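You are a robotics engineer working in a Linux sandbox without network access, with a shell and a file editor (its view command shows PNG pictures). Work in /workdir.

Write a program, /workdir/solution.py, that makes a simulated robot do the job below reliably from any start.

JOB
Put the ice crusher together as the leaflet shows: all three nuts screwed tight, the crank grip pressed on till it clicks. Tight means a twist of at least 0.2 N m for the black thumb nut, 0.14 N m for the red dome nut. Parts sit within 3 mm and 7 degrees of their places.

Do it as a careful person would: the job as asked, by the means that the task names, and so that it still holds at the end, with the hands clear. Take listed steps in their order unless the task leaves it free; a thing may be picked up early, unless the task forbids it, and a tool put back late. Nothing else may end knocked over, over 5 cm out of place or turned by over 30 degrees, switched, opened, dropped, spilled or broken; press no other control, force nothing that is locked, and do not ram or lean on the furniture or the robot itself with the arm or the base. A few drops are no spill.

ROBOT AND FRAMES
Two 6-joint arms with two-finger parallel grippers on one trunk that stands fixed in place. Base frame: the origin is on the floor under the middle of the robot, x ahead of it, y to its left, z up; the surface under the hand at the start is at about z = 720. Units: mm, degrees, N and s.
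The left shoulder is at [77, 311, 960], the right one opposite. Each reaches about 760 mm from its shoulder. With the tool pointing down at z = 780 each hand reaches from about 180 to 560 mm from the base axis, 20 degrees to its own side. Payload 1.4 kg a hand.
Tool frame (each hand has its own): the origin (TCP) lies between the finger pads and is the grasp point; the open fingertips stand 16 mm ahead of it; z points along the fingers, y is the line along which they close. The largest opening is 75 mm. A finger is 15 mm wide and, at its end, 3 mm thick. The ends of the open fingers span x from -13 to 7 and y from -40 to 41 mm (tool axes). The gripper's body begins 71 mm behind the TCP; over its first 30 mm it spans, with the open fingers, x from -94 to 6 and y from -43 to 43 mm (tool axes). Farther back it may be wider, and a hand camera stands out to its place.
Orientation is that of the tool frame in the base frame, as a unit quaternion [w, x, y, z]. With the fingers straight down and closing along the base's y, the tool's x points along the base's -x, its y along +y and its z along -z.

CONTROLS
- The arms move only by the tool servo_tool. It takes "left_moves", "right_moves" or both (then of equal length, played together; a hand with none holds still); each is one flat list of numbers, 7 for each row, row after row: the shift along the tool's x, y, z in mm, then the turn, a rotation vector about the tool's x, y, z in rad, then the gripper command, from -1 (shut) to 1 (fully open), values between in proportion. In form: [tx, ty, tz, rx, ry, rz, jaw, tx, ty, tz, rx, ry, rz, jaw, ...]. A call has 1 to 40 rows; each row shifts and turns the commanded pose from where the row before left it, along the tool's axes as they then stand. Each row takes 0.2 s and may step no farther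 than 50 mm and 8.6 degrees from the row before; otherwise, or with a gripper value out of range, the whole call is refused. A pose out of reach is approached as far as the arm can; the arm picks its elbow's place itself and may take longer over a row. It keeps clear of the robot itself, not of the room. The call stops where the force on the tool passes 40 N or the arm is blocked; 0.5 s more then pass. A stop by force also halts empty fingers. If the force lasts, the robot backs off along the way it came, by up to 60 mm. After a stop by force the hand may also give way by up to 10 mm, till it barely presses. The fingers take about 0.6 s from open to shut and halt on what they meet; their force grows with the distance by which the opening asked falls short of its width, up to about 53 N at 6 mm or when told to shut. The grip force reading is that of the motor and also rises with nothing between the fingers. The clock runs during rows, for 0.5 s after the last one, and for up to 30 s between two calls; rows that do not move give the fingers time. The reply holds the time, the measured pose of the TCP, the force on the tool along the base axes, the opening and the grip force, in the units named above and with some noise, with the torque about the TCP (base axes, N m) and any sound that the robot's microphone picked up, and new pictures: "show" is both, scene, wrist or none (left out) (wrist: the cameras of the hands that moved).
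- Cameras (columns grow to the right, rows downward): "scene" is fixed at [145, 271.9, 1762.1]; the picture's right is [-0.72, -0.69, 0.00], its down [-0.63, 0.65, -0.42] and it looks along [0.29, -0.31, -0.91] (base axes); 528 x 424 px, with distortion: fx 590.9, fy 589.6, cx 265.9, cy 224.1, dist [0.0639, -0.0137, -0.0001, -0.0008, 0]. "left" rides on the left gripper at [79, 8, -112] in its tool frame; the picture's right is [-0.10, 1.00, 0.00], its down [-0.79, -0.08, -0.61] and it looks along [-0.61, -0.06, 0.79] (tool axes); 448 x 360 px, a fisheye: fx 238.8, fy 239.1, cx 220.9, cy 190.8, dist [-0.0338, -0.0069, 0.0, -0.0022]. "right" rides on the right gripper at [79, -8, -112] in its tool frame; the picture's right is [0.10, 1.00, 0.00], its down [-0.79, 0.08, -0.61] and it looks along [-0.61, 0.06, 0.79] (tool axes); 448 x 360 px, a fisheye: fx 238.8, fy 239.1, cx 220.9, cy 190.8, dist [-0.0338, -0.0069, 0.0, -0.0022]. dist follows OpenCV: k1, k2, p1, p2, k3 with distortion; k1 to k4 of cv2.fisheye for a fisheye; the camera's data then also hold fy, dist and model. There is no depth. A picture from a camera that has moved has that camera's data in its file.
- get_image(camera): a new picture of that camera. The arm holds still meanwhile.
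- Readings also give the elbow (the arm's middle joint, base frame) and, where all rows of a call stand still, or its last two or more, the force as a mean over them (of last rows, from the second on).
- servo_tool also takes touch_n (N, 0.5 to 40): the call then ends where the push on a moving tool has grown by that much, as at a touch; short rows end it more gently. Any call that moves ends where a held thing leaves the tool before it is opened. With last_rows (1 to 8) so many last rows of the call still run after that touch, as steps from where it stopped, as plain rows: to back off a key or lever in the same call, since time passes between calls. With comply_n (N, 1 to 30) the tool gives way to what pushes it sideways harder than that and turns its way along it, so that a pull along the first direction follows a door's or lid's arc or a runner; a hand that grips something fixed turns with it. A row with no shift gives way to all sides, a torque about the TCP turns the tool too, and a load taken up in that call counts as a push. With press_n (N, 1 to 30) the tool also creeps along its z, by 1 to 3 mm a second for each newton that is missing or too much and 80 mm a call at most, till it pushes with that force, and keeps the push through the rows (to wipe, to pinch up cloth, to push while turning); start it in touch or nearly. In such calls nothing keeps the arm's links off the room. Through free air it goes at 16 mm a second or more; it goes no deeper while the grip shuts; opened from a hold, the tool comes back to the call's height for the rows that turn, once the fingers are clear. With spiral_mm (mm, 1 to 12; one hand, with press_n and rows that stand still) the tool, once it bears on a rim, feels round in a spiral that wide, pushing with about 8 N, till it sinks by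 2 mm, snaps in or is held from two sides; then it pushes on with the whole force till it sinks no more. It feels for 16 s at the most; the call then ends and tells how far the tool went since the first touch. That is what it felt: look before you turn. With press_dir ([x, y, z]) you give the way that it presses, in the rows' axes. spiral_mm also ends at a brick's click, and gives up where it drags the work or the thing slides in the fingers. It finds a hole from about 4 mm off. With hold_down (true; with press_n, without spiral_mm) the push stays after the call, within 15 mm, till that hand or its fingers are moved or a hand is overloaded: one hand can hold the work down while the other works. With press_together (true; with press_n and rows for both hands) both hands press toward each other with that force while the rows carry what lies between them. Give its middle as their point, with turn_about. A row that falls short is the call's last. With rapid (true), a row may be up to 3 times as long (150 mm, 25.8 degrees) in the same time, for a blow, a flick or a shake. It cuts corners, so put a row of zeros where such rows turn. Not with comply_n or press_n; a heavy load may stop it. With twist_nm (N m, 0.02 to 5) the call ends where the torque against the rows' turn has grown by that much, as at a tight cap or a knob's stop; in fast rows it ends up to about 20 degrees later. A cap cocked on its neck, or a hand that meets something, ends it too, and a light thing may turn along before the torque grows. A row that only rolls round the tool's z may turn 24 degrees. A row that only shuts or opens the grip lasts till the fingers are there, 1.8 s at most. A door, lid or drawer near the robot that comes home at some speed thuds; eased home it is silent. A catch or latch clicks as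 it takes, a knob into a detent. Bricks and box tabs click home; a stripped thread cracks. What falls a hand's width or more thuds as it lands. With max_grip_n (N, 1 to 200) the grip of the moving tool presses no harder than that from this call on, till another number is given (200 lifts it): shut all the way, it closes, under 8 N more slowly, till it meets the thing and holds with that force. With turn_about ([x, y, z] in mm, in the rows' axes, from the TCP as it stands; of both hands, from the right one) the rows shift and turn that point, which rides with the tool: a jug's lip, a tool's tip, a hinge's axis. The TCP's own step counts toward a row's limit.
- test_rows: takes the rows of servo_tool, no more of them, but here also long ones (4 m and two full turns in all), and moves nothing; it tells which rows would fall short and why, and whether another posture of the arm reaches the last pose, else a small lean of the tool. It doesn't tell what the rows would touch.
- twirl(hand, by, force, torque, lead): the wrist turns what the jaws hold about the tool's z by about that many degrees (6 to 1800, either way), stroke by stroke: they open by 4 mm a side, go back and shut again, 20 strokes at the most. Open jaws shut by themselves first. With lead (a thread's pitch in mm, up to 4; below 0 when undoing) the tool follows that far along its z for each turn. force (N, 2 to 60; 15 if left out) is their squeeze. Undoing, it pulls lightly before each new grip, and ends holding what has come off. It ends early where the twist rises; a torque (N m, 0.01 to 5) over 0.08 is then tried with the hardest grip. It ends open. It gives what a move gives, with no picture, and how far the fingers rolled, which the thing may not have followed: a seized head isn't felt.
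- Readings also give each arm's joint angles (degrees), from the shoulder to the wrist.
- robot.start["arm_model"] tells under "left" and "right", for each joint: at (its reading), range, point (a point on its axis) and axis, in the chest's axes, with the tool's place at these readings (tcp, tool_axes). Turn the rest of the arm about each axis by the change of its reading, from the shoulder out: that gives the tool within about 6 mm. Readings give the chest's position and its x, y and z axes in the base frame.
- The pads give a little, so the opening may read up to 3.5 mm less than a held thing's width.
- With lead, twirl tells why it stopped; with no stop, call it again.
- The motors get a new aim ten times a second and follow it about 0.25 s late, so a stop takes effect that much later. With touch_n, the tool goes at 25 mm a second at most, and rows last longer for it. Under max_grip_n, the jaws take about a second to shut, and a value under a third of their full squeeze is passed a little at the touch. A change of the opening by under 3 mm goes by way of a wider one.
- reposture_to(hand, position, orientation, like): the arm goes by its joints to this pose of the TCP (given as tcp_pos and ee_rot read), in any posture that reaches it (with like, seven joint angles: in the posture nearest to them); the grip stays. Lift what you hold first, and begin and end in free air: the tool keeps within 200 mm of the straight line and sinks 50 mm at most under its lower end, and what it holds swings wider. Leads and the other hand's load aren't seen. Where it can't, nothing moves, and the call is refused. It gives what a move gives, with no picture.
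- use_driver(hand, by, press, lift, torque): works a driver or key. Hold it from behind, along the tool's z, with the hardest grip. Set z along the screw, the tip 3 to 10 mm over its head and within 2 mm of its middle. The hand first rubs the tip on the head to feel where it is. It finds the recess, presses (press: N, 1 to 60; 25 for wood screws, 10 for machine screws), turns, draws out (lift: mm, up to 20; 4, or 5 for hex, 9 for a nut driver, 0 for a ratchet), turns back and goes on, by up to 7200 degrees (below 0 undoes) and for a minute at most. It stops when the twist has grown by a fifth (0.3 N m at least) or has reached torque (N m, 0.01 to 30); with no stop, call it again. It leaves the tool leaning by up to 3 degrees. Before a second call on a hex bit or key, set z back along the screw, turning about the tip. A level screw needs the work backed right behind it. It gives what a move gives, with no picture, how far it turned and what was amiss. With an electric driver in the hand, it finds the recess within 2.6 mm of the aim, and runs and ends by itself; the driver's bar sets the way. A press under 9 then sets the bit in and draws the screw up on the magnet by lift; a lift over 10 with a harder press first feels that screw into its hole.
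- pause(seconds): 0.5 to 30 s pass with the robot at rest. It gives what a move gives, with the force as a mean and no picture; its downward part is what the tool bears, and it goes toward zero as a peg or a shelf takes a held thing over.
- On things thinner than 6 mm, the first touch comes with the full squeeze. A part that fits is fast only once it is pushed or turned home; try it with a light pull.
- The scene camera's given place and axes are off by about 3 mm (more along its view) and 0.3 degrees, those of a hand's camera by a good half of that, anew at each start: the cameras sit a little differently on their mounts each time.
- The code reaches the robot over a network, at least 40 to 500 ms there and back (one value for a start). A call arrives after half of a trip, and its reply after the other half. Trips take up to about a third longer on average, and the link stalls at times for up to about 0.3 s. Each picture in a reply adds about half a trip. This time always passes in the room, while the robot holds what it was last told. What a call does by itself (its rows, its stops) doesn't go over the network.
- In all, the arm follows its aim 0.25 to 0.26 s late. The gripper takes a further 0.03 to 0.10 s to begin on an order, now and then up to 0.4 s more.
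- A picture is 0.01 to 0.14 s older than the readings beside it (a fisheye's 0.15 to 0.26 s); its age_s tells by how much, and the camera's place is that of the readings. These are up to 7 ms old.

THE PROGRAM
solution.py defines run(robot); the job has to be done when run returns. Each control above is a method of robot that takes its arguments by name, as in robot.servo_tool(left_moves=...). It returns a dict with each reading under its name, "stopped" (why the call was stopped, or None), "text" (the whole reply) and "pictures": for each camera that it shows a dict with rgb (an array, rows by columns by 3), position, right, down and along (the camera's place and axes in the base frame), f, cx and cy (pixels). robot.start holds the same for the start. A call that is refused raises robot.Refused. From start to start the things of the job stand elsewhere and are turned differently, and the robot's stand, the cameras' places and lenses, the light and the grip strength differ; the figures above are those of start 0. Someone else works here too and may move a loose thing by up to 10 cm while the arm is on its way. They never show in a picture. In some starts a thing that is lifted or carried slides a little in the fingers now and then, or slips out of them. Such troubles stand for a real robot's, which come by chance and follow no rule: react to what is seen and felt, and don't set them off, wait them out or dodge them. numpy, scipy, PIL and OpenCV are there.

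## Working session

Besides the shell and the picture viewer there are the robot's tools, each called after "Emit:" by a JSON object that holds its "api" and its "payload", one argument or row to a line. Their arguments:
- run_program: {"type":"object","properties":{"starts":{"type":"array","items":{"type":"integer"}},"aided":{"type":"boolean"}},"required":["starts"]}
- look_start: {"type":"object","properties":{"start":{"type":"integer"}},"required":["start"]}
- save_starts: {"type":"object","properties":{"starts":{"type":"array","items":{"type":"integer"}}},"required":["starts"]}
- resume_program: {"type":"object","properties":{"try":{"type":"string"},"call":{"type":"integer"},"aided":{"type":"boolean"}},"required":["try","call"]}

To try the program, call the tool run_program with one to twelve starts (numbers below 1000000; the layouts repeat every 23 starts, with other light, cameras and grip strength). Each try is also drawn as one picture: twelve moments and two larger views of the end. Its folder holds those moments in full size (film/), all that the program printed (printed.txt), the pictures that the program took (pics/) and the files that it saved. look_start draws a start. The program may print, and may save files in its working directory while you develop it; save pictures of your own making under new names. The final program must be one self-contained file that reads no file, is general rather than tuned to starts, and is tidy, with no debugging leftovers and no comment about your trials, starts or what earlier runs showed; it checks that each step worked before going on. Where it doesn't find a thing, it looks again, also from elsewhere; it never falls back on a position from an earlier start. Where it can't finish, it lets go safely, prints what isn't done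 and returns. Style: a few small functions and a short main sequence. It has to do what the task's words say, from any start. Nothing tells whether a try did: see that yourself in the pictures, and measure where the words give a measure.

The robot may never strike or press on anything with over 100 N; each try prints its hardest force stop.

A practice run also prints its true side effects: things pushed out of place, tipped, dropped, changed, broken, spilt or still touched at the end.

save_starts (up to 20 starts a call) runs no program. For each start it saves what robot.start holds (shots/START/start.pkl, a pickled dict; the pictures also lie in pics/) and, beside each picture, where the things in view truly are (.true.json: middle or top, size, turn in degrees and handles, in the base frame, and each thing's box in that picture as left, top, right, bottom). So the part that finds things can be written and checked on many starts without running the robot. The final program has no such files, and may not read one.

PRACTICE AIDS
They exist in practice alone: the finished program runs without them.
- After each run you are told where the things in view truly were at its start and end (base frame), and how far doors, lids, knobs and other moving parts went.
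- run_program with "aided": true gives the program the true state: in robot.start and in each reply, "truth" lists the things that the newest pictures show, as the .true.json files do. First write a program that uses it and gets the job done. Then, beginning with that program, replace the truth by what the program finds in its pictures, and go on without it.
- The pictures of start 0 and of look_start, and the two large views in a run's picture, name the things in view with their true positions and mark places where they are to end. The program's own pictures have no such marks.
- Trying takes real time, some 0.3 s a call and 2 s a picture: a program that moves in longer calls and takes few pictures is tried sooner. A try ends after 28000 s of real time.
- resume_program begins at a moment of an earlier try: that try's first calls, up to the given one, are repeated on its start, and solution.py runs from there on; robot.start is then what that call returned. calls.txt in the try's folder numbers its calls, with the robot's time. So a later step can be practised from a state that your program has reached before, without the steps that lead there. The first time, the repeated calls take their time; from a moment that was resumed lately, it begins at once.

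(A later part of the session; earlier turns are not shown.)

```bash
cd /workdir && cat src/00_head.py src/40_arm.py src/50_bench.py
```

```text
"""Puts the ice crusher together in the leaflet's order.

The motors' readings are some degrees off, so every pose that matters is measured: models of the parts are
fitted to the edges in the pictures, together with the cameras' own poses.  Units: mm, degrees, N.
"""
import collections
import contextlib
import copy
import itertools

import cv2
import numpy as np
from scipy import ndimage
from scipy.spatial import ConvexHull, cKDTree
from scipy.spatial.transform import Rotation

DEG = np.pi / 180
UP = np.array([0., 0., 1.])


class Setback(Exception):
    """A step did not work out."""


# ---------------------------------------------------------------- poses (4 x 4 matrices)

def pose(position=(0, 0, 0), turn=np.eye(3)):
    T = np.eye(4)
    T[:3, :3], T[:3, 3] = turn, position
    return T


def shift(x=0., y=0., z=0.):
    return pose((x, y, z))


def spin(axis, degrees):
    """A turn about axis 0, 1 or 2."""
    T, (i, j) = np.eye(4), ((1, 2), (2, 0), (0, 1))[axis]
    T[i, i] = T[j, j] = np.cos(degrees * DEG)
    T[j, i] = np.sin(degrees * DEG)
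    T[i, j] = -T[j, i]
    return T


def inv(T):
    return pose(-T[:3, :3].T @ T[:3, 3], T[:3, :3].T)


def moved(T, points):
    return points @ T[:3, :3].T + T[:3, 3]


def from_twist(v):
    """The pose of a shift (mm) and a rotation vector (degrees)."""
    return pose(v[:3], cv2.Rodrigues(np.asarray(v[3:], float) * DEG)[0])


def to_twist(T):
    return np.r_[T[:3, 3], Rotation.from_matrix(T[:3, :3]).as_rotvec() / DEG]


def adjoint(T):
    """Takes a small twist from the frame T to the frame in which T is given."""
    return np.block([[T[:3, :3], np.cross(T[:3, 3], T[:3, :3].T).T * DEG], [np.zeros((3, 3)), T[:3, :3]]])


def unit(v):
    return v / (np.linalg.norm(v, axis=-1, keepdims=True) + 1e-12)


def tilt_of(T):
    return np.arccos(np.clip(T[2, 2], -1, 1)) / DEG


def heading(v):
    return np.arctan2(v[1], v[0]) / DEG


def wrap(degrees, period=360):
    return (degrees + period / 2) % period - period / 2


def firmness(*sigmas):
    """The information matrix of six standard deviations."""
    return np.diag(1 / np.array(sigmas, float) ** 2)


# ---------------------------------------------------------------- the arms

LOWEST, HIGHEST = np.array([-130, -80, 28, -82, -80, -110.]), np.array([130, 112, 168, 83, 80, 110.])
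JERK = np.array([.25, .3, .45, .3, .3, .3])          # the least that a stuck joint moves when it breaks loose
STIFF = np.array([1.4, 1.4, 1.4, .175, .175, .175])  # N m for each degree by which a joint trails its command
FOREARM, ELBOW_BEND = np.hypot(60, 245), np.arctan2(60, 245)


def forward(q):
    """The tool's pose in the shoulder's frame."""
    return (spin(2, q[0]) @ shift(20) @ spin(1, q[1]) @ shift(z=264) @ spin(1, q[2]) @ shift(-60, 0, 245)
            @ spin(1, q[3]) @ shift(z=74) @ spin(0, -q[4]) @ spin(2, q[5]) @ shift(44, 0, 166.35))


def backward(T):
    """The joint angles for a pose in the shoulder's frame; the elbow is straight if it is too far."""
    wrist = moved(T, np.array([-44, 0, -166.35]))
    M = spin(2, -heading(wrist)) @ T
    lean = np.arctan2(M[0, 2], M[2, 2]) % (2 * np.pi)
    r, z = np.hypot(*wrist[:2]) - 20 - 74 * np.sin(lean), wrist[2] - 74 * np.cos(lean)
    bend = np.arccos(np.clip((r * r + z * z - 264 ** 2 - FOREARM ** 2) / (2 * 264 * FOREARM), -1, 1))
    upper = np.arctan2(r, z) - np.arctan2(FOREARM * np.sin(bend), 264 + FOREARM * np.cos(bend))
    return np.array([heading(wrist) * DEG, upper, bend + ELBOW_BEND, lean - upper - bend - ELBOW_BEND,
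                     np.arcsin(np.clip(M[1, 2], -1, 1)), np.arctan2(M[1, 0], M[1, 1])]) / DEG


def fold_left(q):
    """How much farther the elbow may bend before the hand meets its own arm."""
    return np.interp(q[3], (0, 35, 55, 82), (174, 143, 134, 129)) + abs(q[5]) / 8 - q[2]


def leeway(q):
    """How far the joints are from their limits."""
    return min((q - LOWEST).min(), (HIGHEST - q).min(), fold_left(q))


def levers(q):
    """How the tool's position changes with each joint (mm a degree)."""
    return (np.array([forward(q + d)[:3, 3] for d in .1 * np.eye(6)]) - forward(q)[:3, 3]).T / .1


def strain(q):
    """How far each joint's command must lead for the hand to lift with 1 N."""
    return levers(q)[2] / (1000 * DEG) / STIFF


def aimed(yaw, pitch):
    """A tool that points down, with its fingers swung ahead by the pitch, toward the heading yaw."""
    return spin(2, yaw) @ spin(1, 180 - pitch)


class Kinematics:
    """Links an arm's readings to its true pose, and learns their errors from the pictures (a Kalman filter).

    The errors: offsets of the joints, of the shoulder and of the tool, and a rest that fades as the arm moves on.
    """
    REST = np.array([1.5, 1.5, 1.5, .3, .3, .3])

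    def __init__(self, sign):
        self.shoulder, self.error = shift(60, 300 * sign, 960), np.zeros(24)
        self.last = np.array([0, 35, 90, 45, 0, 0.])
        self.spread = np.diag(np.r_[1, 1, 1, 3, 2.5, 1.5, [12] * 3, [.7] * 3, [1.5] * 3, [.5] * 3, self.REST] ** 2)
        self.learn(self.last, self.shoulder @ forward(self.last), firmness(7, 7, 7, 99, 99, 99))

    def pose_at(self, q, error=None):
        e = self.error if error is None else error
        return self.shoulder @ from_twist(e[6:12]) @ forward(q + e[:6]) @ from_twist(e[12:18] + e[18:])

    def joints_for(self, T):
        return backward(self.ends[0] @ T @ self.ends[1]) - self.error[:6]

    def slopes(self, q):
        back = inv(self.pose_at(q))
        return np.array([to_twist(back @ self.pose_at(q, self.error + d)) for d in .01 * np.eye(24)]).T / .01

    def expect(self, q):
        """The true pose to expect at these joints, and how firmly."""
        keep = np.r_[np.ones(18), np.full(6, np.exp(-np.linalg.norm(q - self.last) / 30 - .1))]
        self.error, self.last = self.error * keep, q
        self.spread = self.spread * np.outer(keep, keep) + np.diag((1 - keep ** 2) * np.tile(self.REST, 4) ** 2)
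        J = self.slopes(q)
        return self.pose_at(q), np.linalg.inv(J @ self.spread @ J.T)

    def learn(self, q, T, gained):
        """Takes in the best guess of the true pose at these joints, and the information that a picture added."""
        J = self.slopes(q)
        cross = self.spread @ J.T
        for _ in range(2):
            self.error = self.error + cross @ np.linalg.solve(J @ cross, to_twist(inv(self.pose_at(q)) @ T))
        self.spread = self.spread - cross @ np.linalg.solve(np.eye(6) + gained @ J @ cross, gained) @ cross.T
        self.ends = inv(self.shoulder @ from_twist(self.error[6:12])), inv(from_twist(self.error[12:18] + self.error[18:]))


class Arm:
    """One arm with its gripper and camera; its moves make up for the joints' friction."""

    def __init__(self, robot, side):
        self.robot, self.side, self.sign = robot, side, 1 if side == 'left' else -1
        self.model, self.jaw, self.load, self.pinch, self.clicked = Kinematics(self.sign), 1, None, None, False
        self.hand, self.hulls = Body('hand'), hand_body(self.sign)
        self.palm = Body('palm', [box('hand', (-94, 8), (-70, 70), (-100, -63))], parent=self.hand, gap=30)
        self.fingers = [Body('finger', finger(s), parent=self.hand, gap=30) for s in SIDES]
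        self.friction, self.sag = np.array([.3, 1.15, .78, .75, .63, .45]), np.zeros(6)
        self.read(robot.start)
        mount = inv(self.model.shoulder @ forward(self.q)) @ camera_pose(robot.start['pictures'][side])
        self.camera = Body('camera', local=mount, parent=self.hand, info=firmness(2.5, 2.5, 2.5, .01, .01, .01))
        self.command = self.q

    def read(self, reply):
        """Takes in a reply's readings; the tool's position makes the rounded joint angles finer."""
        j, mirror = reply[self.side + '_joint angles'], -self.sign
        q = np.array([mirror * j[0], j[1], j[3], j[4], mirror * (90 - j[5]), mirror * j[6]])
        J, gap = levers(q), reply[self.side + '_tcp_pos'] - (self.model.shoulder @ forward(q))[:3, 3]
        self.q = q + J.T @ np.linalg.solve(J @ J.T + 8 * np.eye(3), gap)
        self.reply, self.width, self.twist = reply, reply[self.side + '_width'], reply[self.side + '_moment'][2]
        self.clicked |= any(sound in reply['text'].partition('heard')[2] for sound in ('snap', 'click'))
        self.hand.put(self.model.pose_at(self.q))
        for s, body in zip(SIDES, self.fingers):
            body.local = shift(y=s * self.width / 2)

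    def rows(self, commands):
        """The rows that take the commanded pose through these joint angles."""
        rows, here = [], forward(self.command)
        for there in map(forward, commands):
            step = to_twist(inv(here) @ there)
            count = int(max(np.linalg.norm(step[:3]) / 49, np.linalg.norm(step[3:]) / 8.5)) + 1
            for k in range(count):
                back = from_twist(step * -k / count)[:3, :3]
                rows.append([*back @ step[:3] / count, *step[3:] * DEG / count, self.jaw])
            here = there
        return np.array(rows)

    def send(self, commands, **options):
        """Plays joint commands; tells whether they ran to their end."""
        rows = self.rows(commands)
        for k in range(0, len(rows), 40):
            self.read(self.robot.servo_tool(**{self.side + '_moves': rows[k:k + 40].ravel().tolist()}, **options))
            if self.reply['stopped'] or 'out of reach' in self.reply['text']:
                self.command = self.q
                if self.load and 'left the tool' in self.reply['text']:
                    raise Setback(f'the {self.load.name} has slipped out')
                return False
        self.command = commands[-1]
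        return True

    def neutral(self, q):
        """The command that holds the joints at q with friction to spare on both sides."""
        return q + self.sag + (KINDS[self.load.name].weight * strain(q) if self.load else 0)

    def follow(self, path, rest=2, free=True, **options):
        """Moves through joint angles, one row each, with the command ahead of each joint by its friction."""
        commands, way, at, start = [], np.zeros(6), self.q, self.q
        for q in path:
            moves = abs(q - at) > .08
            way, at = np.where(moves, np.sign(q - at), way), np.where(moves, q, at)
            commands.append(self.neutral(at) + way * self.friction)
        done = self.send(commands + commands[-1:] * rest, **options)
        if done and free:
            short = np.clip(at - self.q, -.8, .8) * (way != 0)
            short = np.where(abs(self.q - start) > .15, short, way * np.maximum(abs(short) - JERK, 0))
            self.sag = np.clip(.95 * self.sag + .25 * short, -.7, .7)
            self.friction = np.clip(self.friction + .2 * way * short, .15, 1.8)
        return done

    def line(self, T, pace):
        """Joint angles along the straight way to a pose, so many mm a row."""
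        here = self.hand.T
        step = to_twist(inv(here) @ T)
        count = int(max(np.linalg.norm(step[:3]) / pace, np.linalg.norm(step[3:]) / 7)) + 1
        return [self.model.joints_for(here @ from_twist(step * k / count)) for k in range(1, count + 1)]

    def go(self, T, pace=12, within=np.inf, **options):
        """Moves straight to a pose, and corrects till the tool is within so many mm of it."""
        done = self.follow(self.line(T, pace), **options)
        for _ in range(3):
            if done and np.linalg.norm((inv(T) @ self.hand.T)[:3, 3]) > within:
                goal = self.model.joints_for(T)
                done = self.follow([np.where(abs(goal - self.q) > .6 * JERK, goal, self.q)])
        return done

    def slopes(self, points):
        """How points of the hand move with each joint (mm a degree)."""
        own, here = moved(inv(self.hand.T), points), self.model.pose_at(self.q)
        return np.stack([moved(self.model.pose_at(self.q + d) - here, own) for d in .1 * np.eye(6)], -1) / .1

    def nudge(self, points, by):
        """Shifts points of the hand sideways by the wrist alone, which spares them the jerks of the big joints."""
        joints, step = [3, 4, 5][:len(points) + 1], np.zeros(6)
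        J = self.slopes(points)[:, :2].reshape(-1, 6)
        step[joints] = np.linalg.lstsq(J[:, joints], by[:, :2].ravel(), rcond=None)[0].clip(-3, 3)
        step *= abs(step) > .11
        run_up = -.5 * np.sign(step) * (abs(step) < JERK)
        self.follow(self.q + np.vstack([run_up] * 3 * int(run_up.any()) + [np.linspace(run_up, step, 5)[1:]]))

    def shoulder_step(self, up):
        return np.array([0, up / levers(self.q)[2, 1], 0, 0, 0, 0])

    def hoist(self, up):
        """Lifts the hand by the shoulder alone."""
        self.follow(self.q + np.linspace(0, 1, 4)[1:, None] * self.shoulder_step(up), free=False)

    def pushing(self, push):
        """The command with which the hand pushes straight down on what it touches."""
        return self.neutral(self.q) - push * strain(self.q) + [0, self.friction[1] * (push > 0), 0, 0, 0, 0]

    def lean(self, drop, push):
        """Sinks by the shoulder alone by so many mm and then pushes down; friction holds the other joints."""
        start, slack = self.neutral(self.q), .7 * self.friction + [0, np.inf, 0, 0, 0, 0]
        goal = start + self.shoulder_step(-drop) + np.clip(self.pushing(push) - start, -slack, slack)
        self.send([*np.linspace(start, goal, 4)[1:], *[goal] * 4])

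    def bear(self, push):
        goal = self.pushing(push)
        self.send([*np.linspace(self.command, goal, 5)[1:], goal, goal])

    def rub(self, start, end, sways):
        """Creeps from one command to another while the three joints of the wrist sway by these angles."""
        waves = np.sin(np.outer(np.arange(1, 13), [0, 0, 0, 2, 3, 2]) * np.pi / 12)
        self.send(np.linspace(start, end, 12) + waves * [0, 0, 0, *sways])

    def haul(self, poses):
        """Drags something heavy through poses that lie 2 mm apart; the command gains whatever the arm lags."""
        for _ in range(20):
            k = np.argmin([np.linalg.norm((T - self.hand.T)[:3, 3]) for T in poses])
            if k >= len(poses) - 2 or np.linalg.norm(self.reply[self.side + '_contact_force']) > 25:
                break
            goal = self.command + self.model.joints_for(poses[min(k + 7, len(poses) - 1)]) - self.q
            self.send([*np.linspace(self.command, goal, 4)[1:], goal])
        self.send(np.linspace(self.command, self.neutral(self.q), 6)[1:])

    def anchor(self):
        """Gives the command afresh, since a stop or many rows leave it a little unknown."""
        command = self.neutral(self.q)
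        T = self.model.shoulder @ forward(command)
        turn = np.roll(Rotation.from_matrix(T[:3, :3]).as_quat(), 1)
        with contextlib.suppress(self.robot.Refused):
            self.read(self.robot.reposture_to(hand=self.side, position=T[:3, 3].tolist(), orientation=turn.tolist()))
            self.command = command

    def set_jaw(self, width):
        """The fingers go to this opening during the next move."""
        self.jaw = float(np.clip(width / 37.5 - 1, -1, 1))

    def open_to(self, width, force=200):
        self.set_jaw(width)
        self.send([self.command], max_grip_n=force)
# ---------------------------------------------------------------- what stands on the table

FLAT, LEANING = firmness(2, 2, .05, .05, .05, 2), firmness(2, 2, 2, 4, 4, 3)
SEATED, SWIVELS = firmness(.6, .6, .3, .3, .3, 2), firmness(.3, .3, .3, .3, .3, 6)


def hand_hulls(arm, width):
    """The hand's convex pieces, each with its offset."""
    hulls = [(hull, np.zeros(3)) for hull in arm.hulls]
    return hulls + [(hull, np.array([0, s * width / 2, 0])) for s, f in zip(SIDES, arm.fingers) for hull in f.solids]


def along(stops, pace):
    """Joint angles along a broken line, at most so many degrees apart."""
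    return np.vstack([np.linspace(a, b, int(abs((b - a) * [1.2, 1.2, 1.2, 1, 1, .8]).max() / pace) + 2)[1:]
                      for a, b in zip(stops, stops[1:])])


def track(view, part):
    """Measures a held part. Little of it shows, so the grip counts for much, unless the part has slid between the pads."""
    belief, firm, finds = part.belief, part.info, []
    slides = shift(*-4 * part.parent.T[2, :3]) @ belief, adjoint(belief).T @ firmness(4, .6, 4, .7, 7, 1) @ adjoint(belief)
    for start, info in ((belief, firm), slides):
        part.put(start, part.parent, info)
        sweep([view], part, [part])
        gained = fit([view], [part], [part], (4, 2) if info is firm else (6, 4, 2))
        step = np.linalg.solve(gained + 10 * info, (gained + info) @ to_twist(inv(start) @ part.local))
        finds.append((support([view], part), start @ from_twist(step)))
    (stayed, near), (slid, far) = finds
    has_slid = slid > 1.6 * stayed + .03
    turn = to_twist(inv(belief) @ near)[5] * (stayed > .5 and part.name in WINGED)
    part.put(far if has_slid else belief @ spin(2, turn), part.parent, firm)
    part.local = far if has_slid else near


class Room:
    """The obstacles, as points, and how far a hand stays from them."""

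    def __init__(self, bench, without=None):
        self.bodies = [b for b in bench.known + bench.furniture if without not in b.chain() and not bench.holder(b)]
        self.ground, self.points = bench.ground, np.vstack([moved(b.T, b.skin) for b in self.bodies])
        self.few = thinned(self.points, 9)
        self.tree = cKDTree(self.few)

    def limb_gap(self, T, q):
        """The least distance between anything and the wrist or forearm behind a hand at T."""
        wrist = T @ shift(-44, 0, -166.35) @ spin(2, -q[5])
        bent = wrist @ spin(0, q[4])
        forearm = bent @ shift(z=-74) @ spin(1, -q[3])
        steps = np.arange(0, -220, -30)[:, None]
        cores = np.vstack([moved(wrist, steps[:3] * [1, 0, 0]), moved(bent, steps[1:3] * UP), moved(forearm, steps * UP)])
        return self.tree.query(cores)[0].min() - 42

    def gap(self, hulls, T, limit, rough=False):
        """The least distance, up to a limit, between anything and these pieces of a hand at T."""
        corners = moved(T, np.vstack([hull.corners + offset for hull, offset in hulls]))
        points = self.few if rough else self.points
        points = points[points[:, 2] > corners[:, 2].min() - limit]
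        points = moved(inv(T), points[((points > corners.min(0) - limit) & (points < corners.max(0) + limit)).all(1)])
        return min(limit, (corners[:, 2] - self.ground(corners, 4)).min() + 3,
                   *(hull.distance(points - offset).min(initial=limit) for hull, offset in hulls))


class Bench:
    """The robot and all that it knows of the table."""

    def __init__(self, robot):
        self.robot, self.arms = robot, [Arm(robot, side) for side in ('left', 'right')]
        self.board, self.random = Body('board', SHAPES['board'], gap=50), np.random.default_rng(0)
        self.parts = [Body(name, SHAPES[name]) for name in ['stand'] + [name for name, _ in STEPS]]
        self.kept_free, self.mishaps, self.handled = [], [], None
        self.chest = Body('chest', [box('hand', (0, 162), (-440, 440), (800, 856))], gap=12)
        self.leaflet = Body('leaflet', SHAPES['leaflet'], shift(y=330), self.board, gap=8)
        self.furniture = [self.chest, self.leaflet]

    @property
    def known(self):
        """The parts whose whereabouts are known; a lost one has no prior."""
        return [part for part in self.parts if self.holder(part) or part.chain()[-1].info is not None]

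    def part(self, name):
        return next(part for part in self.parts if part.name == name)

    def holder(self, body):
        return next((arm for arm in self.arms if arm.hand in body.chain()), None)

    def ground(self, points, margin=0):
        x, y, _ = abs(moved(inv(self.board.T), points)).T
        return np.where((x < 299 + margin) & (y < 149 + margin), BOARD, TABLE)

    def on_plate(self, part, T):
        """Whether a small part at T has fallen on the stand's plate."""
        stand = self.part('stand')
        return part.radius < 25 and stand in self.known and all(abs(moved(inv(stand.T) @ T, part.middle))[:2] < (99, 59))

    def lay(self, part, T, eye=None):
        """Notes that a part lies loose at about this pose; it is slid along the line of sight till it has support."""
        lowest = PLATE * self.on_plate(part, T)
        for _ in range(2):
            skin = moved(T, part.skin)
            ray, floor = UP if eye is None else unit(eye - skin.mean(0)), self.ground(skin).clip(lowest)
            T = shift(*ray * (floor - skin[:, 2]).max() / ray[2]) @ T
        on_edge = np.ptp(self.ground(skin, 3) + self.ground(skin, -3)) > 0 and part.name != 'stand'
        if tilt_of(T) < 35 and not on_edge:
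            part.put(shift(*T[:2, 3], floor.max()) @ spin(2, heading(T[:2, 0])), None, FLAT)
        else:
            part.put(T, None, LEANING)

    def shoot(self, arm):
        picture = self.robot.get_image(camera=arm.side)['pictures'][arm.side]
        expected, firm = arm.model.expect(arm.q)
        arm.hand.put(expected, None, firm)
        return View(picture, arm.camera, [self.board, *self.known, *arm.fingers, arm.palm])

    def look(self, arm, *subjects):
        """Takes a picture; measures the hand's pose from the things around it, and the subjects' poses too."""
        view, things = self.shoot(arm), [self.board] + [b for b in self.known if not self.holder(b)]
        subjects = [b for b in subjects if b in things]
        marks = [b for b in things if not set(b.chain()) & set(subjects)]
        sweep([view], arm.hand, marks)
        fit([view], [arm.hand], marks, (6, 3))
        for body in subjects:
            if body.info is not SEATED:
                sweep([view], body, [b for b in things if body in b.chain()])
        gained = fit([view], [arm.hand, *subjects], things, (4, 2))
        arm.model.learn(arm.q, arm.hand.local, gained[:6, :6] / 4)
        if arm.load:
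            track(view, arm.load)
        return view

    def route(self, arm, goal, roundabout):
        """Joint angles along a way to the goal that keeps clear of everything."""
        room, hulls = Room(self), hand_hulls(arm, max(arm.width, 37.5 * (arm.jaw + 1)))
        if arm.load:
            hulls.append((Hull('hand', moved(arm.load.local, arm.load.skin[::5])), np.zeros(3)))

        def gap(q):
            T = arm.model.pose_at(q)
            return min(room.gap(hulls, T, 25, True), room.limb_gap(T, q), 8 * fold_left(q))

        def free(q):
            return gap(q) >= min(margin, *(least - 2 + 1.5 * abs(q - end).max() for end, least in ends))

        ends = [(q, gap(q)) for q in (arm.q, goal)]
        for attempt in range(20 * roundabout, 900):
            size, margin = min(attempt / 40, 1) ** .5 + attempt / 900, np.interp(attempt, (100, 700), (25, 9))
            lift = self.random.uniform([-12, -40, -20, -25, -15, -30], [12, -5, 30, 25, 15, 30], (2, 6)) * size
            vias = np.array([arm.q, goal]) + lift * self.random.uniform(.3, 1.2, (2, 1))
            stops = [arm.q, *(vias.clip(LOWEST + 4, HIGHEST - 4) if attempt else []), goal]
            if all(map(free, self.random.permutation(along(stops, 2)))):
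                return along(stops, 6)
        raise Setback(f'no free way for the {arm.side} hand')

    def travel(self, arm, T):
        """Takes a hand to a pose; by another way if the robot itself is in the first one."""
        goal = arm.model.joints_for(T)
        for attempt in range(3):
            done = arm.follow(self.route(arm, goal, attempt), rest=3)
            trouble = arm.reply['stopped']
            arm.anchor()
            if trouble:
                raise Setback(trouble)
            if done or abs(arm.q - goal).max() < 3:
                return
        raise Setback(f'the {arm.side} arm fell short')

    def park(self, arm):
        T = shift(250, 470 * arm.sign, 1000) @ aimed(35 * arm.sign, 0)
        if np.linalg.norm(arm.hand.T[:3, 3] - T[:3, 3]) > 40:
            self.travel(arm, T)

    def visit(self, arm, T):
        """Takes a hand to a pose, with the other one out of its way."""
        self.park(self.arms[arm is self.arms[0]])
        self.travel(arm, T)
```

```bash
cd /workdir && cat src/60_plan.py
```

```text
# ---------------------------------------------------------------- choosing a hand and a pinch

HOVER = 45
PITCHES, ODD_PITCHES = (0, 15, 30, 42, 52), (-45, -36, -28, 58)
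FINGERTIP = np.array([(7, 0, 14.5), (0, 0, 16), (-9, 0, 12), (-28, 0, -14)])
POST, FEET = np.array([STUD, 0, 0]), np.array(list(itertools.product((-82, 82), (-30, 30), [0])))
TURNS, HUB_FLATS = range(0, 360, 15), (-30, 30, 150, 210)


def raised(T, by):
    return shift(z=by) @ T


def turned(T, degrees):
    return pose(T[:3, 3], (spin(2, degrees) @ T)[:3, :3])


def withdrawn(T, by):
    """A hand's pose farther up, with the same things between its fingers; near the chest it also moves ahead."""
    way = np.array([.5 * (T[0, 3] < 215), 0, 1])
    return shift(*by * (way - T[:3, 1] * (T[:3, 1] @ way))) @ T


def span(part, pinch):
    """How wide a part is between the pads: at the crank's pin, from foot to top, or across its axis."""
    if part.name == 'crank' and pinch[0, 3] > PIN / 2:
        return 5.2
    return np.ptp(part.skin[:, 2]) if abs(pinch[2, 1]) > .7 else KINDS[part.name].width


def pinch_at(tip, pitch, aside=0):
    """The hand's pose in a part's frame with the fingertips at this height."""
    drop = -moved(aimed(0, pitch), FINGERTIP)[:, 2].min()
    return shift(-1.5 - pitch / (20 if pitch > 0 else 6.5), aside, tip + drop) @ aimed(0, pitch)


def pinches(name, pitches, tips=None):
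    """The hand's possible poses in a part's frame, each with its pitch."""
    kind, places = KINDS[name], [spin(2, turn) for turn in (HUB_FLATS if name == 'crank' else TURNS)]
    if name == 'stand':
        places = [shift(STUD) @ place for place in places if place[0, 0] < .6]
    for tip, pitch, s in itertools.product(tips or kind.tips, pitches, SIDES if kind.aside else (1,)):
        if name != 'stand' or pitch >= 30 + 10 * (tip < 70):
            yield from ((place @ pinch_at(tip, pitch, s * kind.aside), pitch) for place in places)


def hidden(bodies, eye, point):
    """The share of a small thing at this point that some bodies hide from an eye."""
    aims = point + 12 * np.array([(1, 0, 0), (-1, 0, 0), (0, 1, 0), (0, -1, 0), (0, 0, 1)]) - eye
    return np.mean(cast(bodies, eye, unit(aims))[0] < np.linalg.norm(aims, axis=1) - 35)


class Chooser:
    """Rates poses of a hand by how well they are reached and how clear of things they are."""

    def __init__(self, bench, part=None):
        self.room, self.known, self.mishaps, self.rotor = Room(bench, part), {}, bench.mishaps, bench.part('rotor')
        self.chest = bench.chest.skin[bench.chest.skin[:, 0] > 120]

    def cost(self, arm, T, width, heights, fine=0):
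        """Fine moves want a well bent elbow."""
        key = arm.side, width, heights, fine, *T[:3].round(1).ravel()
            self.known[key] = self.rate(arm, T, width, heights, fine)

    def rate(self, arm, T, width, heights, fine):
        joints = np.array([arm.model.joints_for(withdrawn(T, h)) for h in (heights[0], heights[-1])])
        free = min(map(leeway, joints))
        if free < 0:
            return np.inf
        hulls = hand_hulls(arm, min(width, 75))
        gap = min(self.room.limb_gap(arm.model.pose_at(q), q) for q in joints) - 3
        for at in (withdrawn(T, h) for h in heights if gap >= 2.5):
            gap = min(gap, self.room.gap(hulls, at, 12), self.chest_gap(hulls, at))
        if gap < 2.5:
            return np.inf
        straight = max(75 - joints[:, 2].mean(), 0) ** 2 / 300
        unlucky = sum(abs(joints[0] - q).max() < 20 for side, q in self.mishaps if side == arm.side)
        return 12 / (free + 3) + 12 / gap + abs(joints[0, 4:]).sum() / 60 + fine * straight + 1.5 * unlucky

    def chest_gap(self, hulls, T):
        """The robot keeps its hand, and the camera a little less so, away from its chest."""
        points = moved(inv(T), self.chest[np.linalg.norm(self.chest - T[:3, 3], axis=1) < 200])
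        return min(hull.distance(points - offset).min(initial=99) - (3 if k == 3 else 16)
                   for k, (hull, offset) in enumerate(hulls))

    def opening(self, arm, part, pinch):
        """The cost of pinching a part, and the opening to come down with: a narrower one if there is little room."""
        T = part.T @ pinch
        for spare, risk in ((26, 0), (13, 2)):
            width = span(part, pinch) + spare
            cost = self.cost(arm, T, width, (0, 20, HOVER), .3) + risk
            if cost < np.inf:
                if part.radius < 25:
                    cost += 2 * hidden(self.room.bodies, (withdrawn(T, 20) @ arm.camera.local)[:3, 3], moved(part.T, part.middle))
                return cost if self.room.gap(hand_hulls(arm, span(part, pinch)), T, 3) > 1.5 else np.inf, width
        return cost, width

    def taking(self, arm, part, pinch):
        return self.opening(arm, part, pinch)[0]

    def fitting(self, arm, part, goal, pinch):
        """The cost of fitting a part that is held so, if its seat is at the goal."""
        kind, width, T = KINDS[part.name], span(part, pinch), goal @ pinch
        heights = kind.release, (kind.release + kind.entry) / 2, kind.entry + 10, kind.clear + 25
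        return self.cost(arm, T, width + 10, heights) + self.cost(arm, T, width, (kind.entry,), 3) / 3

    def meshing(self, arm, crank, goal, pinch, trial):
        """The cost of the handier of the two turns from the goal that fit the rotor's hexagon, and that turn."""
        turn = (heading(self.rotor.T[:2, 0]) + trial - heading(goal[:2, 0])) % 60
        return min((min(self.fitting(arm, crank, goal @ spin(2, a), pinch), 999) + abs(a) / 40, a) for a in (turn, turn - 60))

    def swinging(self, arm, crank, goal, pinch):
        """The crank goes on only where the hexagon lets it, and is then swung to the goal."""
        costs = [self.meshing(arm, crank, goal, pinch, trial)[0] for trial in (-12, 12)]
        return (sum(costs) + self.fitting(arm, crank, goal, pinch)) / 3 if max(costs) < 999 else np.inf


def choose(bench, part, goals, tips=None):
    """The best (arm, pinch, goal) by which one pinch takes the part to one of the goals; None if there is none."""
    chooser, best = Chooser(bench, part), (np.inf, None)
    rate = chooser.swinging if part.name == 'crank' else chooser.fitting
    for arm, (pinch, pitch) in itertools.product(bench.arms if tilt_of(part.T) < 45 else (), pinches(part.name, PITCHES, tips)):
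        cost = abs(pitch - 15) / 25 + chooser.taking(arm, part, pinch)
        for goal in goals if cost < best[0] else ():
            total = cost + rate(arm, part, goal, pinch)
            if total < best[0]:
                best = total, (arm, pinch, goal)
    return best[1]


def grasps(bench, part):
    """Every (cost, arm, pinch) that takes a loose part, whichever way up it lies; less firm ones are the last resort."""
    chooser, tilt, pitches = Chooser(bench, part), tilt_of(part.T), PITCHES + ODD_PITCHES
    if tilt < 45:
        frames = glide(part.T, settled(part, part.T), 14)[:1 + (tilt > 15)]
        firm = [inv(part.T) @ frame @ pinch for frame in frames for pinch, _ in pinches(part.name, pitches)]
    else:
        waist = moved(part.T, (KINDS[part.name].tips[0] + 6) * UP)
        floor = max(bench.ground(waist[None])[0], moved(part.T, part.skin)[:, 2].min())
        yaws = TURNS if tilt > 135 else heading(part.T[:2, 2]) + np.arange(0, 360, 90 if part.radius < 25 else 180)
        firm = [inv(part.T) @ shift(*waist[:2], floor) @ spin(2, yaw) @ pinch_at(max(waist[2] - floor - 7, 2.5), pitch)
                for yaw in yaws for pitch in pitches]
        firm = [raised(pinch, max(2 - moved(pinch, FINGERTIP)[:, 2].min(), 0) * (pinch[2, 2] < -.3)) for pinch in firm]
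        firm = [pinch for pinch in firm
                if all(hull.distance(moved(inv(pinch), part.skin) - offset).min() > 1
                       for hull, offset in hand_hulls(bench.arms[0], min(span(part, pinch) + 26, 75)))]

    def rated(options, risk):
        costs = [(chooser.taking(arm, part, pinch) + risk, arm, pinch) for pinch in options for arm in bench.arms]
        return [option for option in costs if option[0] < np.inf]

    options = rated(firm, 0)
    if min((cost for cost, _, _ in options), default=9) > 5:
        hands = [part.T @ pinch for pinch in firm]
        eased = [raised(T, 4.5) for T in hands] + [shift(*s * 4.5 * np.cross(UP, T[:3, 1])) @ T for T in hands for s in SIDES]
        eased += [turned(T, a) for T in hands for a in (-15, 15) if 45 < tilt < 135]
        options += rated([inv(part.T) @ T for T in eased], 1.5)
        if part.name == 'crank' and tilt < 15:
            options += rated([shift(PIN) @ spin(2, turn) @ pinch_at(11, pitch) for turn in TURNS for pitch in PITCHES], 4)
    return sorted(options, key=lambda option: option[0])


class Rests:
    """The free places on the board for a part, the nearest to the stand and the robot first."""

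    def __init__(self, bench, part):
        self.part, self.board, self.chooser = part, bench.board.T, Chooser(bench, part)
        self.taken = cKDTree(np.vstack([self.chooser.room.few, *bench.kept_free])[:, :2])
        grid = moved(self.board, np.array(list(itertools.product(range(-260, 261, 26), range(-121, 122, 22), [9]))))
        room = self.taken.query(grid[:, :2])[0] - np.ptp(part.skin[:, 1]) / 2
        liking = np.linalg.norm(grid - bench.part('stand').T[:3, 3] * [.7, .7, 1], axis=1) - 4 * np.minimum(room, 50)
        self.spots = [grid[k] for k in np.argsort(liking) if room[k] > 14]

    def ways(self, arm, pinch, spot, tilt):
        """Each (cost, hand's pose) for setting the part down at a spot, with its axis tilted about so far."""
        part = self.part
        for pitch in (-30, -15, *PITCHES):
            held = aimed(0, pitch) @ inv(pinch)
            skin, askew = moved(held, part.skin), abs(tilt_of(held) - tilt)
            foot = np.r_[moved(held, part.middle)[:2], skin[:, 2].min()]
            for turn in TURNS if askew < 22 else ():
                place = shift(*spot) @ spin(2, turn) @ shift(*-foot)
                points, T = moved(place, skin[::9]), place @ aimed(0, pitch)
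                cost = askew / 4 + self.chooser.cost(arm, T, span(part, pinch) + 14, (0, HOVER), .3)
                if (cost < np.inf and (abs(moved(inv(self.board), points)[:, :2]) < [296, 146]).all()
                        and self.taken.query(points[:, :2])[0].min() > 12):
                    yield cost, T


def choose_detour(bench, part, goals):
    """The (arm, pinch, hand's pose) for laying a part down so that it is easier to take to its seat, or None."""
    rests, options, tilt = Rests(bench, part), {}, 90 * round(tilt_of(part.T) / 90)
    for cost, arm, pinch in grasps(bench, part):
        options.setdefault((arm, round(pinch[2, 2], 1), round(pinch[2, 0], 1)), (cost, arm, pinch))
    for aim, spot in itertools.product(sorted({max(tilt - 90, 0), tilt}), rests.spots[:12] + rests.spots[12::6]):
        plans = [(cost + more, arm, pinch, T) for cost, arm, pinch in options.values()
                 for more, T in rests.ways(arm, pinch, spot, aim)]
        alike, tried = 30 if aim == 90 or part.name in WINGED else 360, set()
        for _, arm, pinch, T in sorted(plans, key=lambda plan: plan[0]):
            facing_way = heading((T @ inv(pinch))[:2, 2 if aim == 90 else 0]) % 360 // alike
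            if facing_way not in tried and promising(bench, part, T @ inv(pinch), goals):
                return arm, pinch, T
            tried.add(facing_way)


def settled(part, T):
    """The pose into which a part tips when it is let go at T: on its foot, on its side or on its head."""
    tilt, middle = tilt_of(T), moved(T, part.middle)
    by = (90 * round(tilt / 90) - tilt) * unit(np.cross(UP, T[:3, 2]))
    return from_twist(np.r_[middle, by]) @ shift(*-middle) @ T


def promising(bench, part, T, goals):
    """Whether, from T, one more pinch would take the part to its seat, or onto its foot if it lies on its side."""
    before = part.local, part.parent, part.info
    bench.lay(part, settled(part, T))
    if tilt_of(T) > 45:
        good = any(cost < 6 and pinch[2, 2] < -.6 for cost, _, pinch in grasps(bench, part))
    else:
        good = not goals or choose(bench, part, goals) is not None
    part.put(*before)
    return good


def on_its_edge(part):
    return part.name == 'crank' and 45 < tilt_of(part.T) < 135


def choose_rake(bench, part):
    """The (arm, hand's pose from the part's summit, stroke) that draw a far part in or tip the crank over, or None."""
    chooser, around, options, top = Chooser(bench, part), Chooser(bench), [], summit(part)
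    for arm in bench.arms:
        out = (part.T - arm.model.shoulder)[:3, 3] * [1, 1, 0]
        if on_its_edge(part):
            way, start, length, hands = -unit(part.T[:3, 2] * [1, 1, 0]), (17, 14), 31, ((0,), PITCHES, (-40, -20, 0, 20, 40))
        elif np.linalg.norm(out) > 670:
            way, start, length, hands = -unit(out), (part.radius + 4, 3.5), 48, ((-90, 90), (46, 50, 54, 58), (-12, 0, 12))
        else:
            continue
        for roll, pitch, turn in itertools.product(*hands):
            T = shift(*-start[0] * way - start[1] * UP) @ aimed(heading(out) + turn, pitch) @ spin(2, roll) @ shift(z=-15)
            cost = sum(chooser.cost(arm, shift(*top + k * length * way) @ T, 0, (0, 30)) for k in (0, .5, 1)) + abs(turn) / 6
            if on_its_edge(part):
                cost += around.cost(arm, shift(*top) @ T, 0, (0, 15)) + pitch / 25
            if cost < np.inf:
                options.append((cost, (arm, T, length * way)))
    return min(options, key=lambda option: option[0])[1] if options else None


def summit(part):
    return np.r_[moved(part.T, part.middle)[:2], moved(part.T, part.skin)[:, 2].max()]


def hindrance(bench, part):
    """The loose part that keeps the hands from another one, or None."""
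    loose = [other for other in bench.known[1:] if other.parent is None and other is not part]
    for other in sorted(loose, key=lambda other: np.linalg.norm((other.T - part.T)[:2, 3]) - other.radius)[:3]:
        info, other.info = other.info, None
        freed = grasps(bench, part)
        other.info = info
        if freed:
            return other


def barred(bench):
    """The loose parts that the growing assembly would keep the hands from."""
    future, parts, furniture = {'stand': bench.part('stand')}, [], bench.furniture
    for part, (name, x) in zip(bench.parts[1:], STEPS):
        if part in bench.known and part.parent is None and not any(cost < 7 for cost, _, _ in grasps(bench, part)):
            parts.append(part)
        future[name] = Body(name, SHAPES[name], shift(x, 0, KINDS[name].seat), future[KINDS[name].base])
        bench.furniture = bench.furniture + [future[name]]
    bench.furniture = furniture
    return parts


def facing(T, other):
    """The stand is alike at both ends: T, or T turned end for end, whichever is more like the other pose."""
    return T @ spin(2, 180 * (T[:3, 0] @ other[:3, 0] < 0))


def trailed(T, post):
    """The stand's pose once a post has been pulled to this point; it swings about the other one."""
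    return shift(*post[:2], BOARD) @ spin(2, heading(post - moved(T, -POST))) @ shift(*-POST)


def overhang(bench, stand):
    """The middle of the stand's feet that hang over the board's edge, if several do."""
    off = FEET[bench.ground(moved(stand.T, FEET)) < BOARD]
    return off.mean(0) if len(off) > 1 else np.zeros(3)


def choose_pull(bench, stand, berth):
    """The (arm, pinch, stand's pose) that pull the post which lags most some way toward its place; high up to tip it."""
    tips = (90,) if overhang(bench, stand).any() else None
    ends = [(T, moved(facing(berth, T) - T, POST)) for T in (stand.T, stand.T @ spin(2, 180))]
    for T, way in sorted(ends, key=lambda end: -np.linalg.norm(end[1])):
        stand.put(T, None, FLAT)
        plan = choose(bench, stand, [trailed(T, moved(T, POST) + unit(way) * np.clip(np.linalg.norm(way), 10, 55))], tips)
        if plan:
            return plan
    raise Setback('no hand can pull the stand nearer')


def handy(bench, T, reach):
    """Whether a stand at T is well within reach, with the board under both posts."""
    points = moved(T, np.outer((0, -1, 1), POST))
    radii = np.hypot(points[:, 0] - 60, abs(points[:, 1]) - 300)
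    return radii[0] < reach and radii.max() < reach + 25 and points[:, 0].min() > 300 and bench.ground(points, -5).min() == BOARD


def glide(start, end, pace):
    """Poses on the way from one pose to another, at most so many mm or degrees apart."""
    step = to_twist(inv(start) @ end)
    return [start @ from_twist(step * k) for k in np.linspace(0, 1, int(np.linalg.norm(step) / pace) + 2)]


def choose_berth(bench, stand):
    """The nearest place within reach to drag the stand to, and the parts that lie in the way."""
    plate, options = stand.solids[0], []
    loose = [(part, moved(part.T, thinned(part.skin, 8))) for part in bench.known if not part.parent and part is not stand]
    for x, y, turn in itertools.product(range(-150, 151, 25), range(-60, 61, 15), (-20, 0, 20)):
        T = bench.board.T @ shift(x, y, BOARD - TABLE) @ spin(2, turn)
        T = facing(T, stand.T)
        if handy(bench, T, 520) and (bench.ground(moved(T, plate.corners)) == BOARD).all():
            way = [inv(at) for at in glide(stand.T, T, 20)]
            blocking = [part for part, skin in loose if min(plate.distance(moved(back, skin)).min() for back in way) < 18]
            cost = np.linalg.norm(to_twist(inv(stand.T) @ T)) + sum(15 + part.radius for part in blocking)
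            options.append((cost, T, blocking))
    if not options:
        raise Setback('there is no place within reach for the stand')
    return min(options, key=lambda option: option[0])[1:]


def choose_view(bench, point, arms, skip=0, distances=(60, 110, 170, 240)):
    """A hand and a pose from which its camera sees a point well; skip passes over the best ones."""
    chooser, options = Chooser(bench), []
    for arm, pitch, turn, distance in itertools.product(arms, (0, 20, 40), (-45, 0, 45), distances):
        yaw = heading(point - arm.model.shoulder[:3, 3]) + turn
        T = shift(*point) @ aimed(yaw, pitch) @ shift(-40 + distance / 4, 0, -distance)
        cost, eye = chooser.cost(arm, T, 75, (-12, 0)), (T @ arm.camera.local)[:3, 3]
        if cost < np.inf:
            options.append((cost + distance * (1 + pitch / 70) / 60 + 10 * hidden(bench.known, eye, point), arm, T))
    if not options:
        raise Setback('no place to look from')
    return sorted(options, key=lambda option: option[0])[3 * skip % len(options)][1:]


def choose_strokes(bench, nut, axis):
    """The (arm, pinch, first and last angle) that turn a nut about its axis farthest in one stroke."""
    room, turns, best = Room(bench, nut), np.arange(-240, 241, 5), (-np.inf, None)
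    for arm, pitch in itertools.product(bench.arms, (15, 30, 42, 52, 62)):
        pinch, hulls = pinch_at(3.5, pitch), hand_hulls(arm, KINDS[nut.name].width + 10)
        poses = [axis @ spin(2, turn) @ pinch for turn in turns]
        joints = np.array([[arm.model.joints_for(raised(T, h)) for h in (0, 30)] for T in poses])
        runs, count = ndimage.label([min(map(leeway, q)) > 3 and q[0, 2] > 40 and room.gap(hulls, T, 6) > 3
                                     for T, q in zip(poses, joints)])
        for run in range(1, count + 1):
            arc = turns[runs == run]
            worth = min(np.ptp(arc), 200) - pitch
            if np.ptp(arc) >= 60 and worth > best[0]:
                best = worth, (arm, pinch, min(arc[-1] - 5, arc.mean() + 100), max(arc[0] + 5, arc.mean() - 100))
    return best[1]
```

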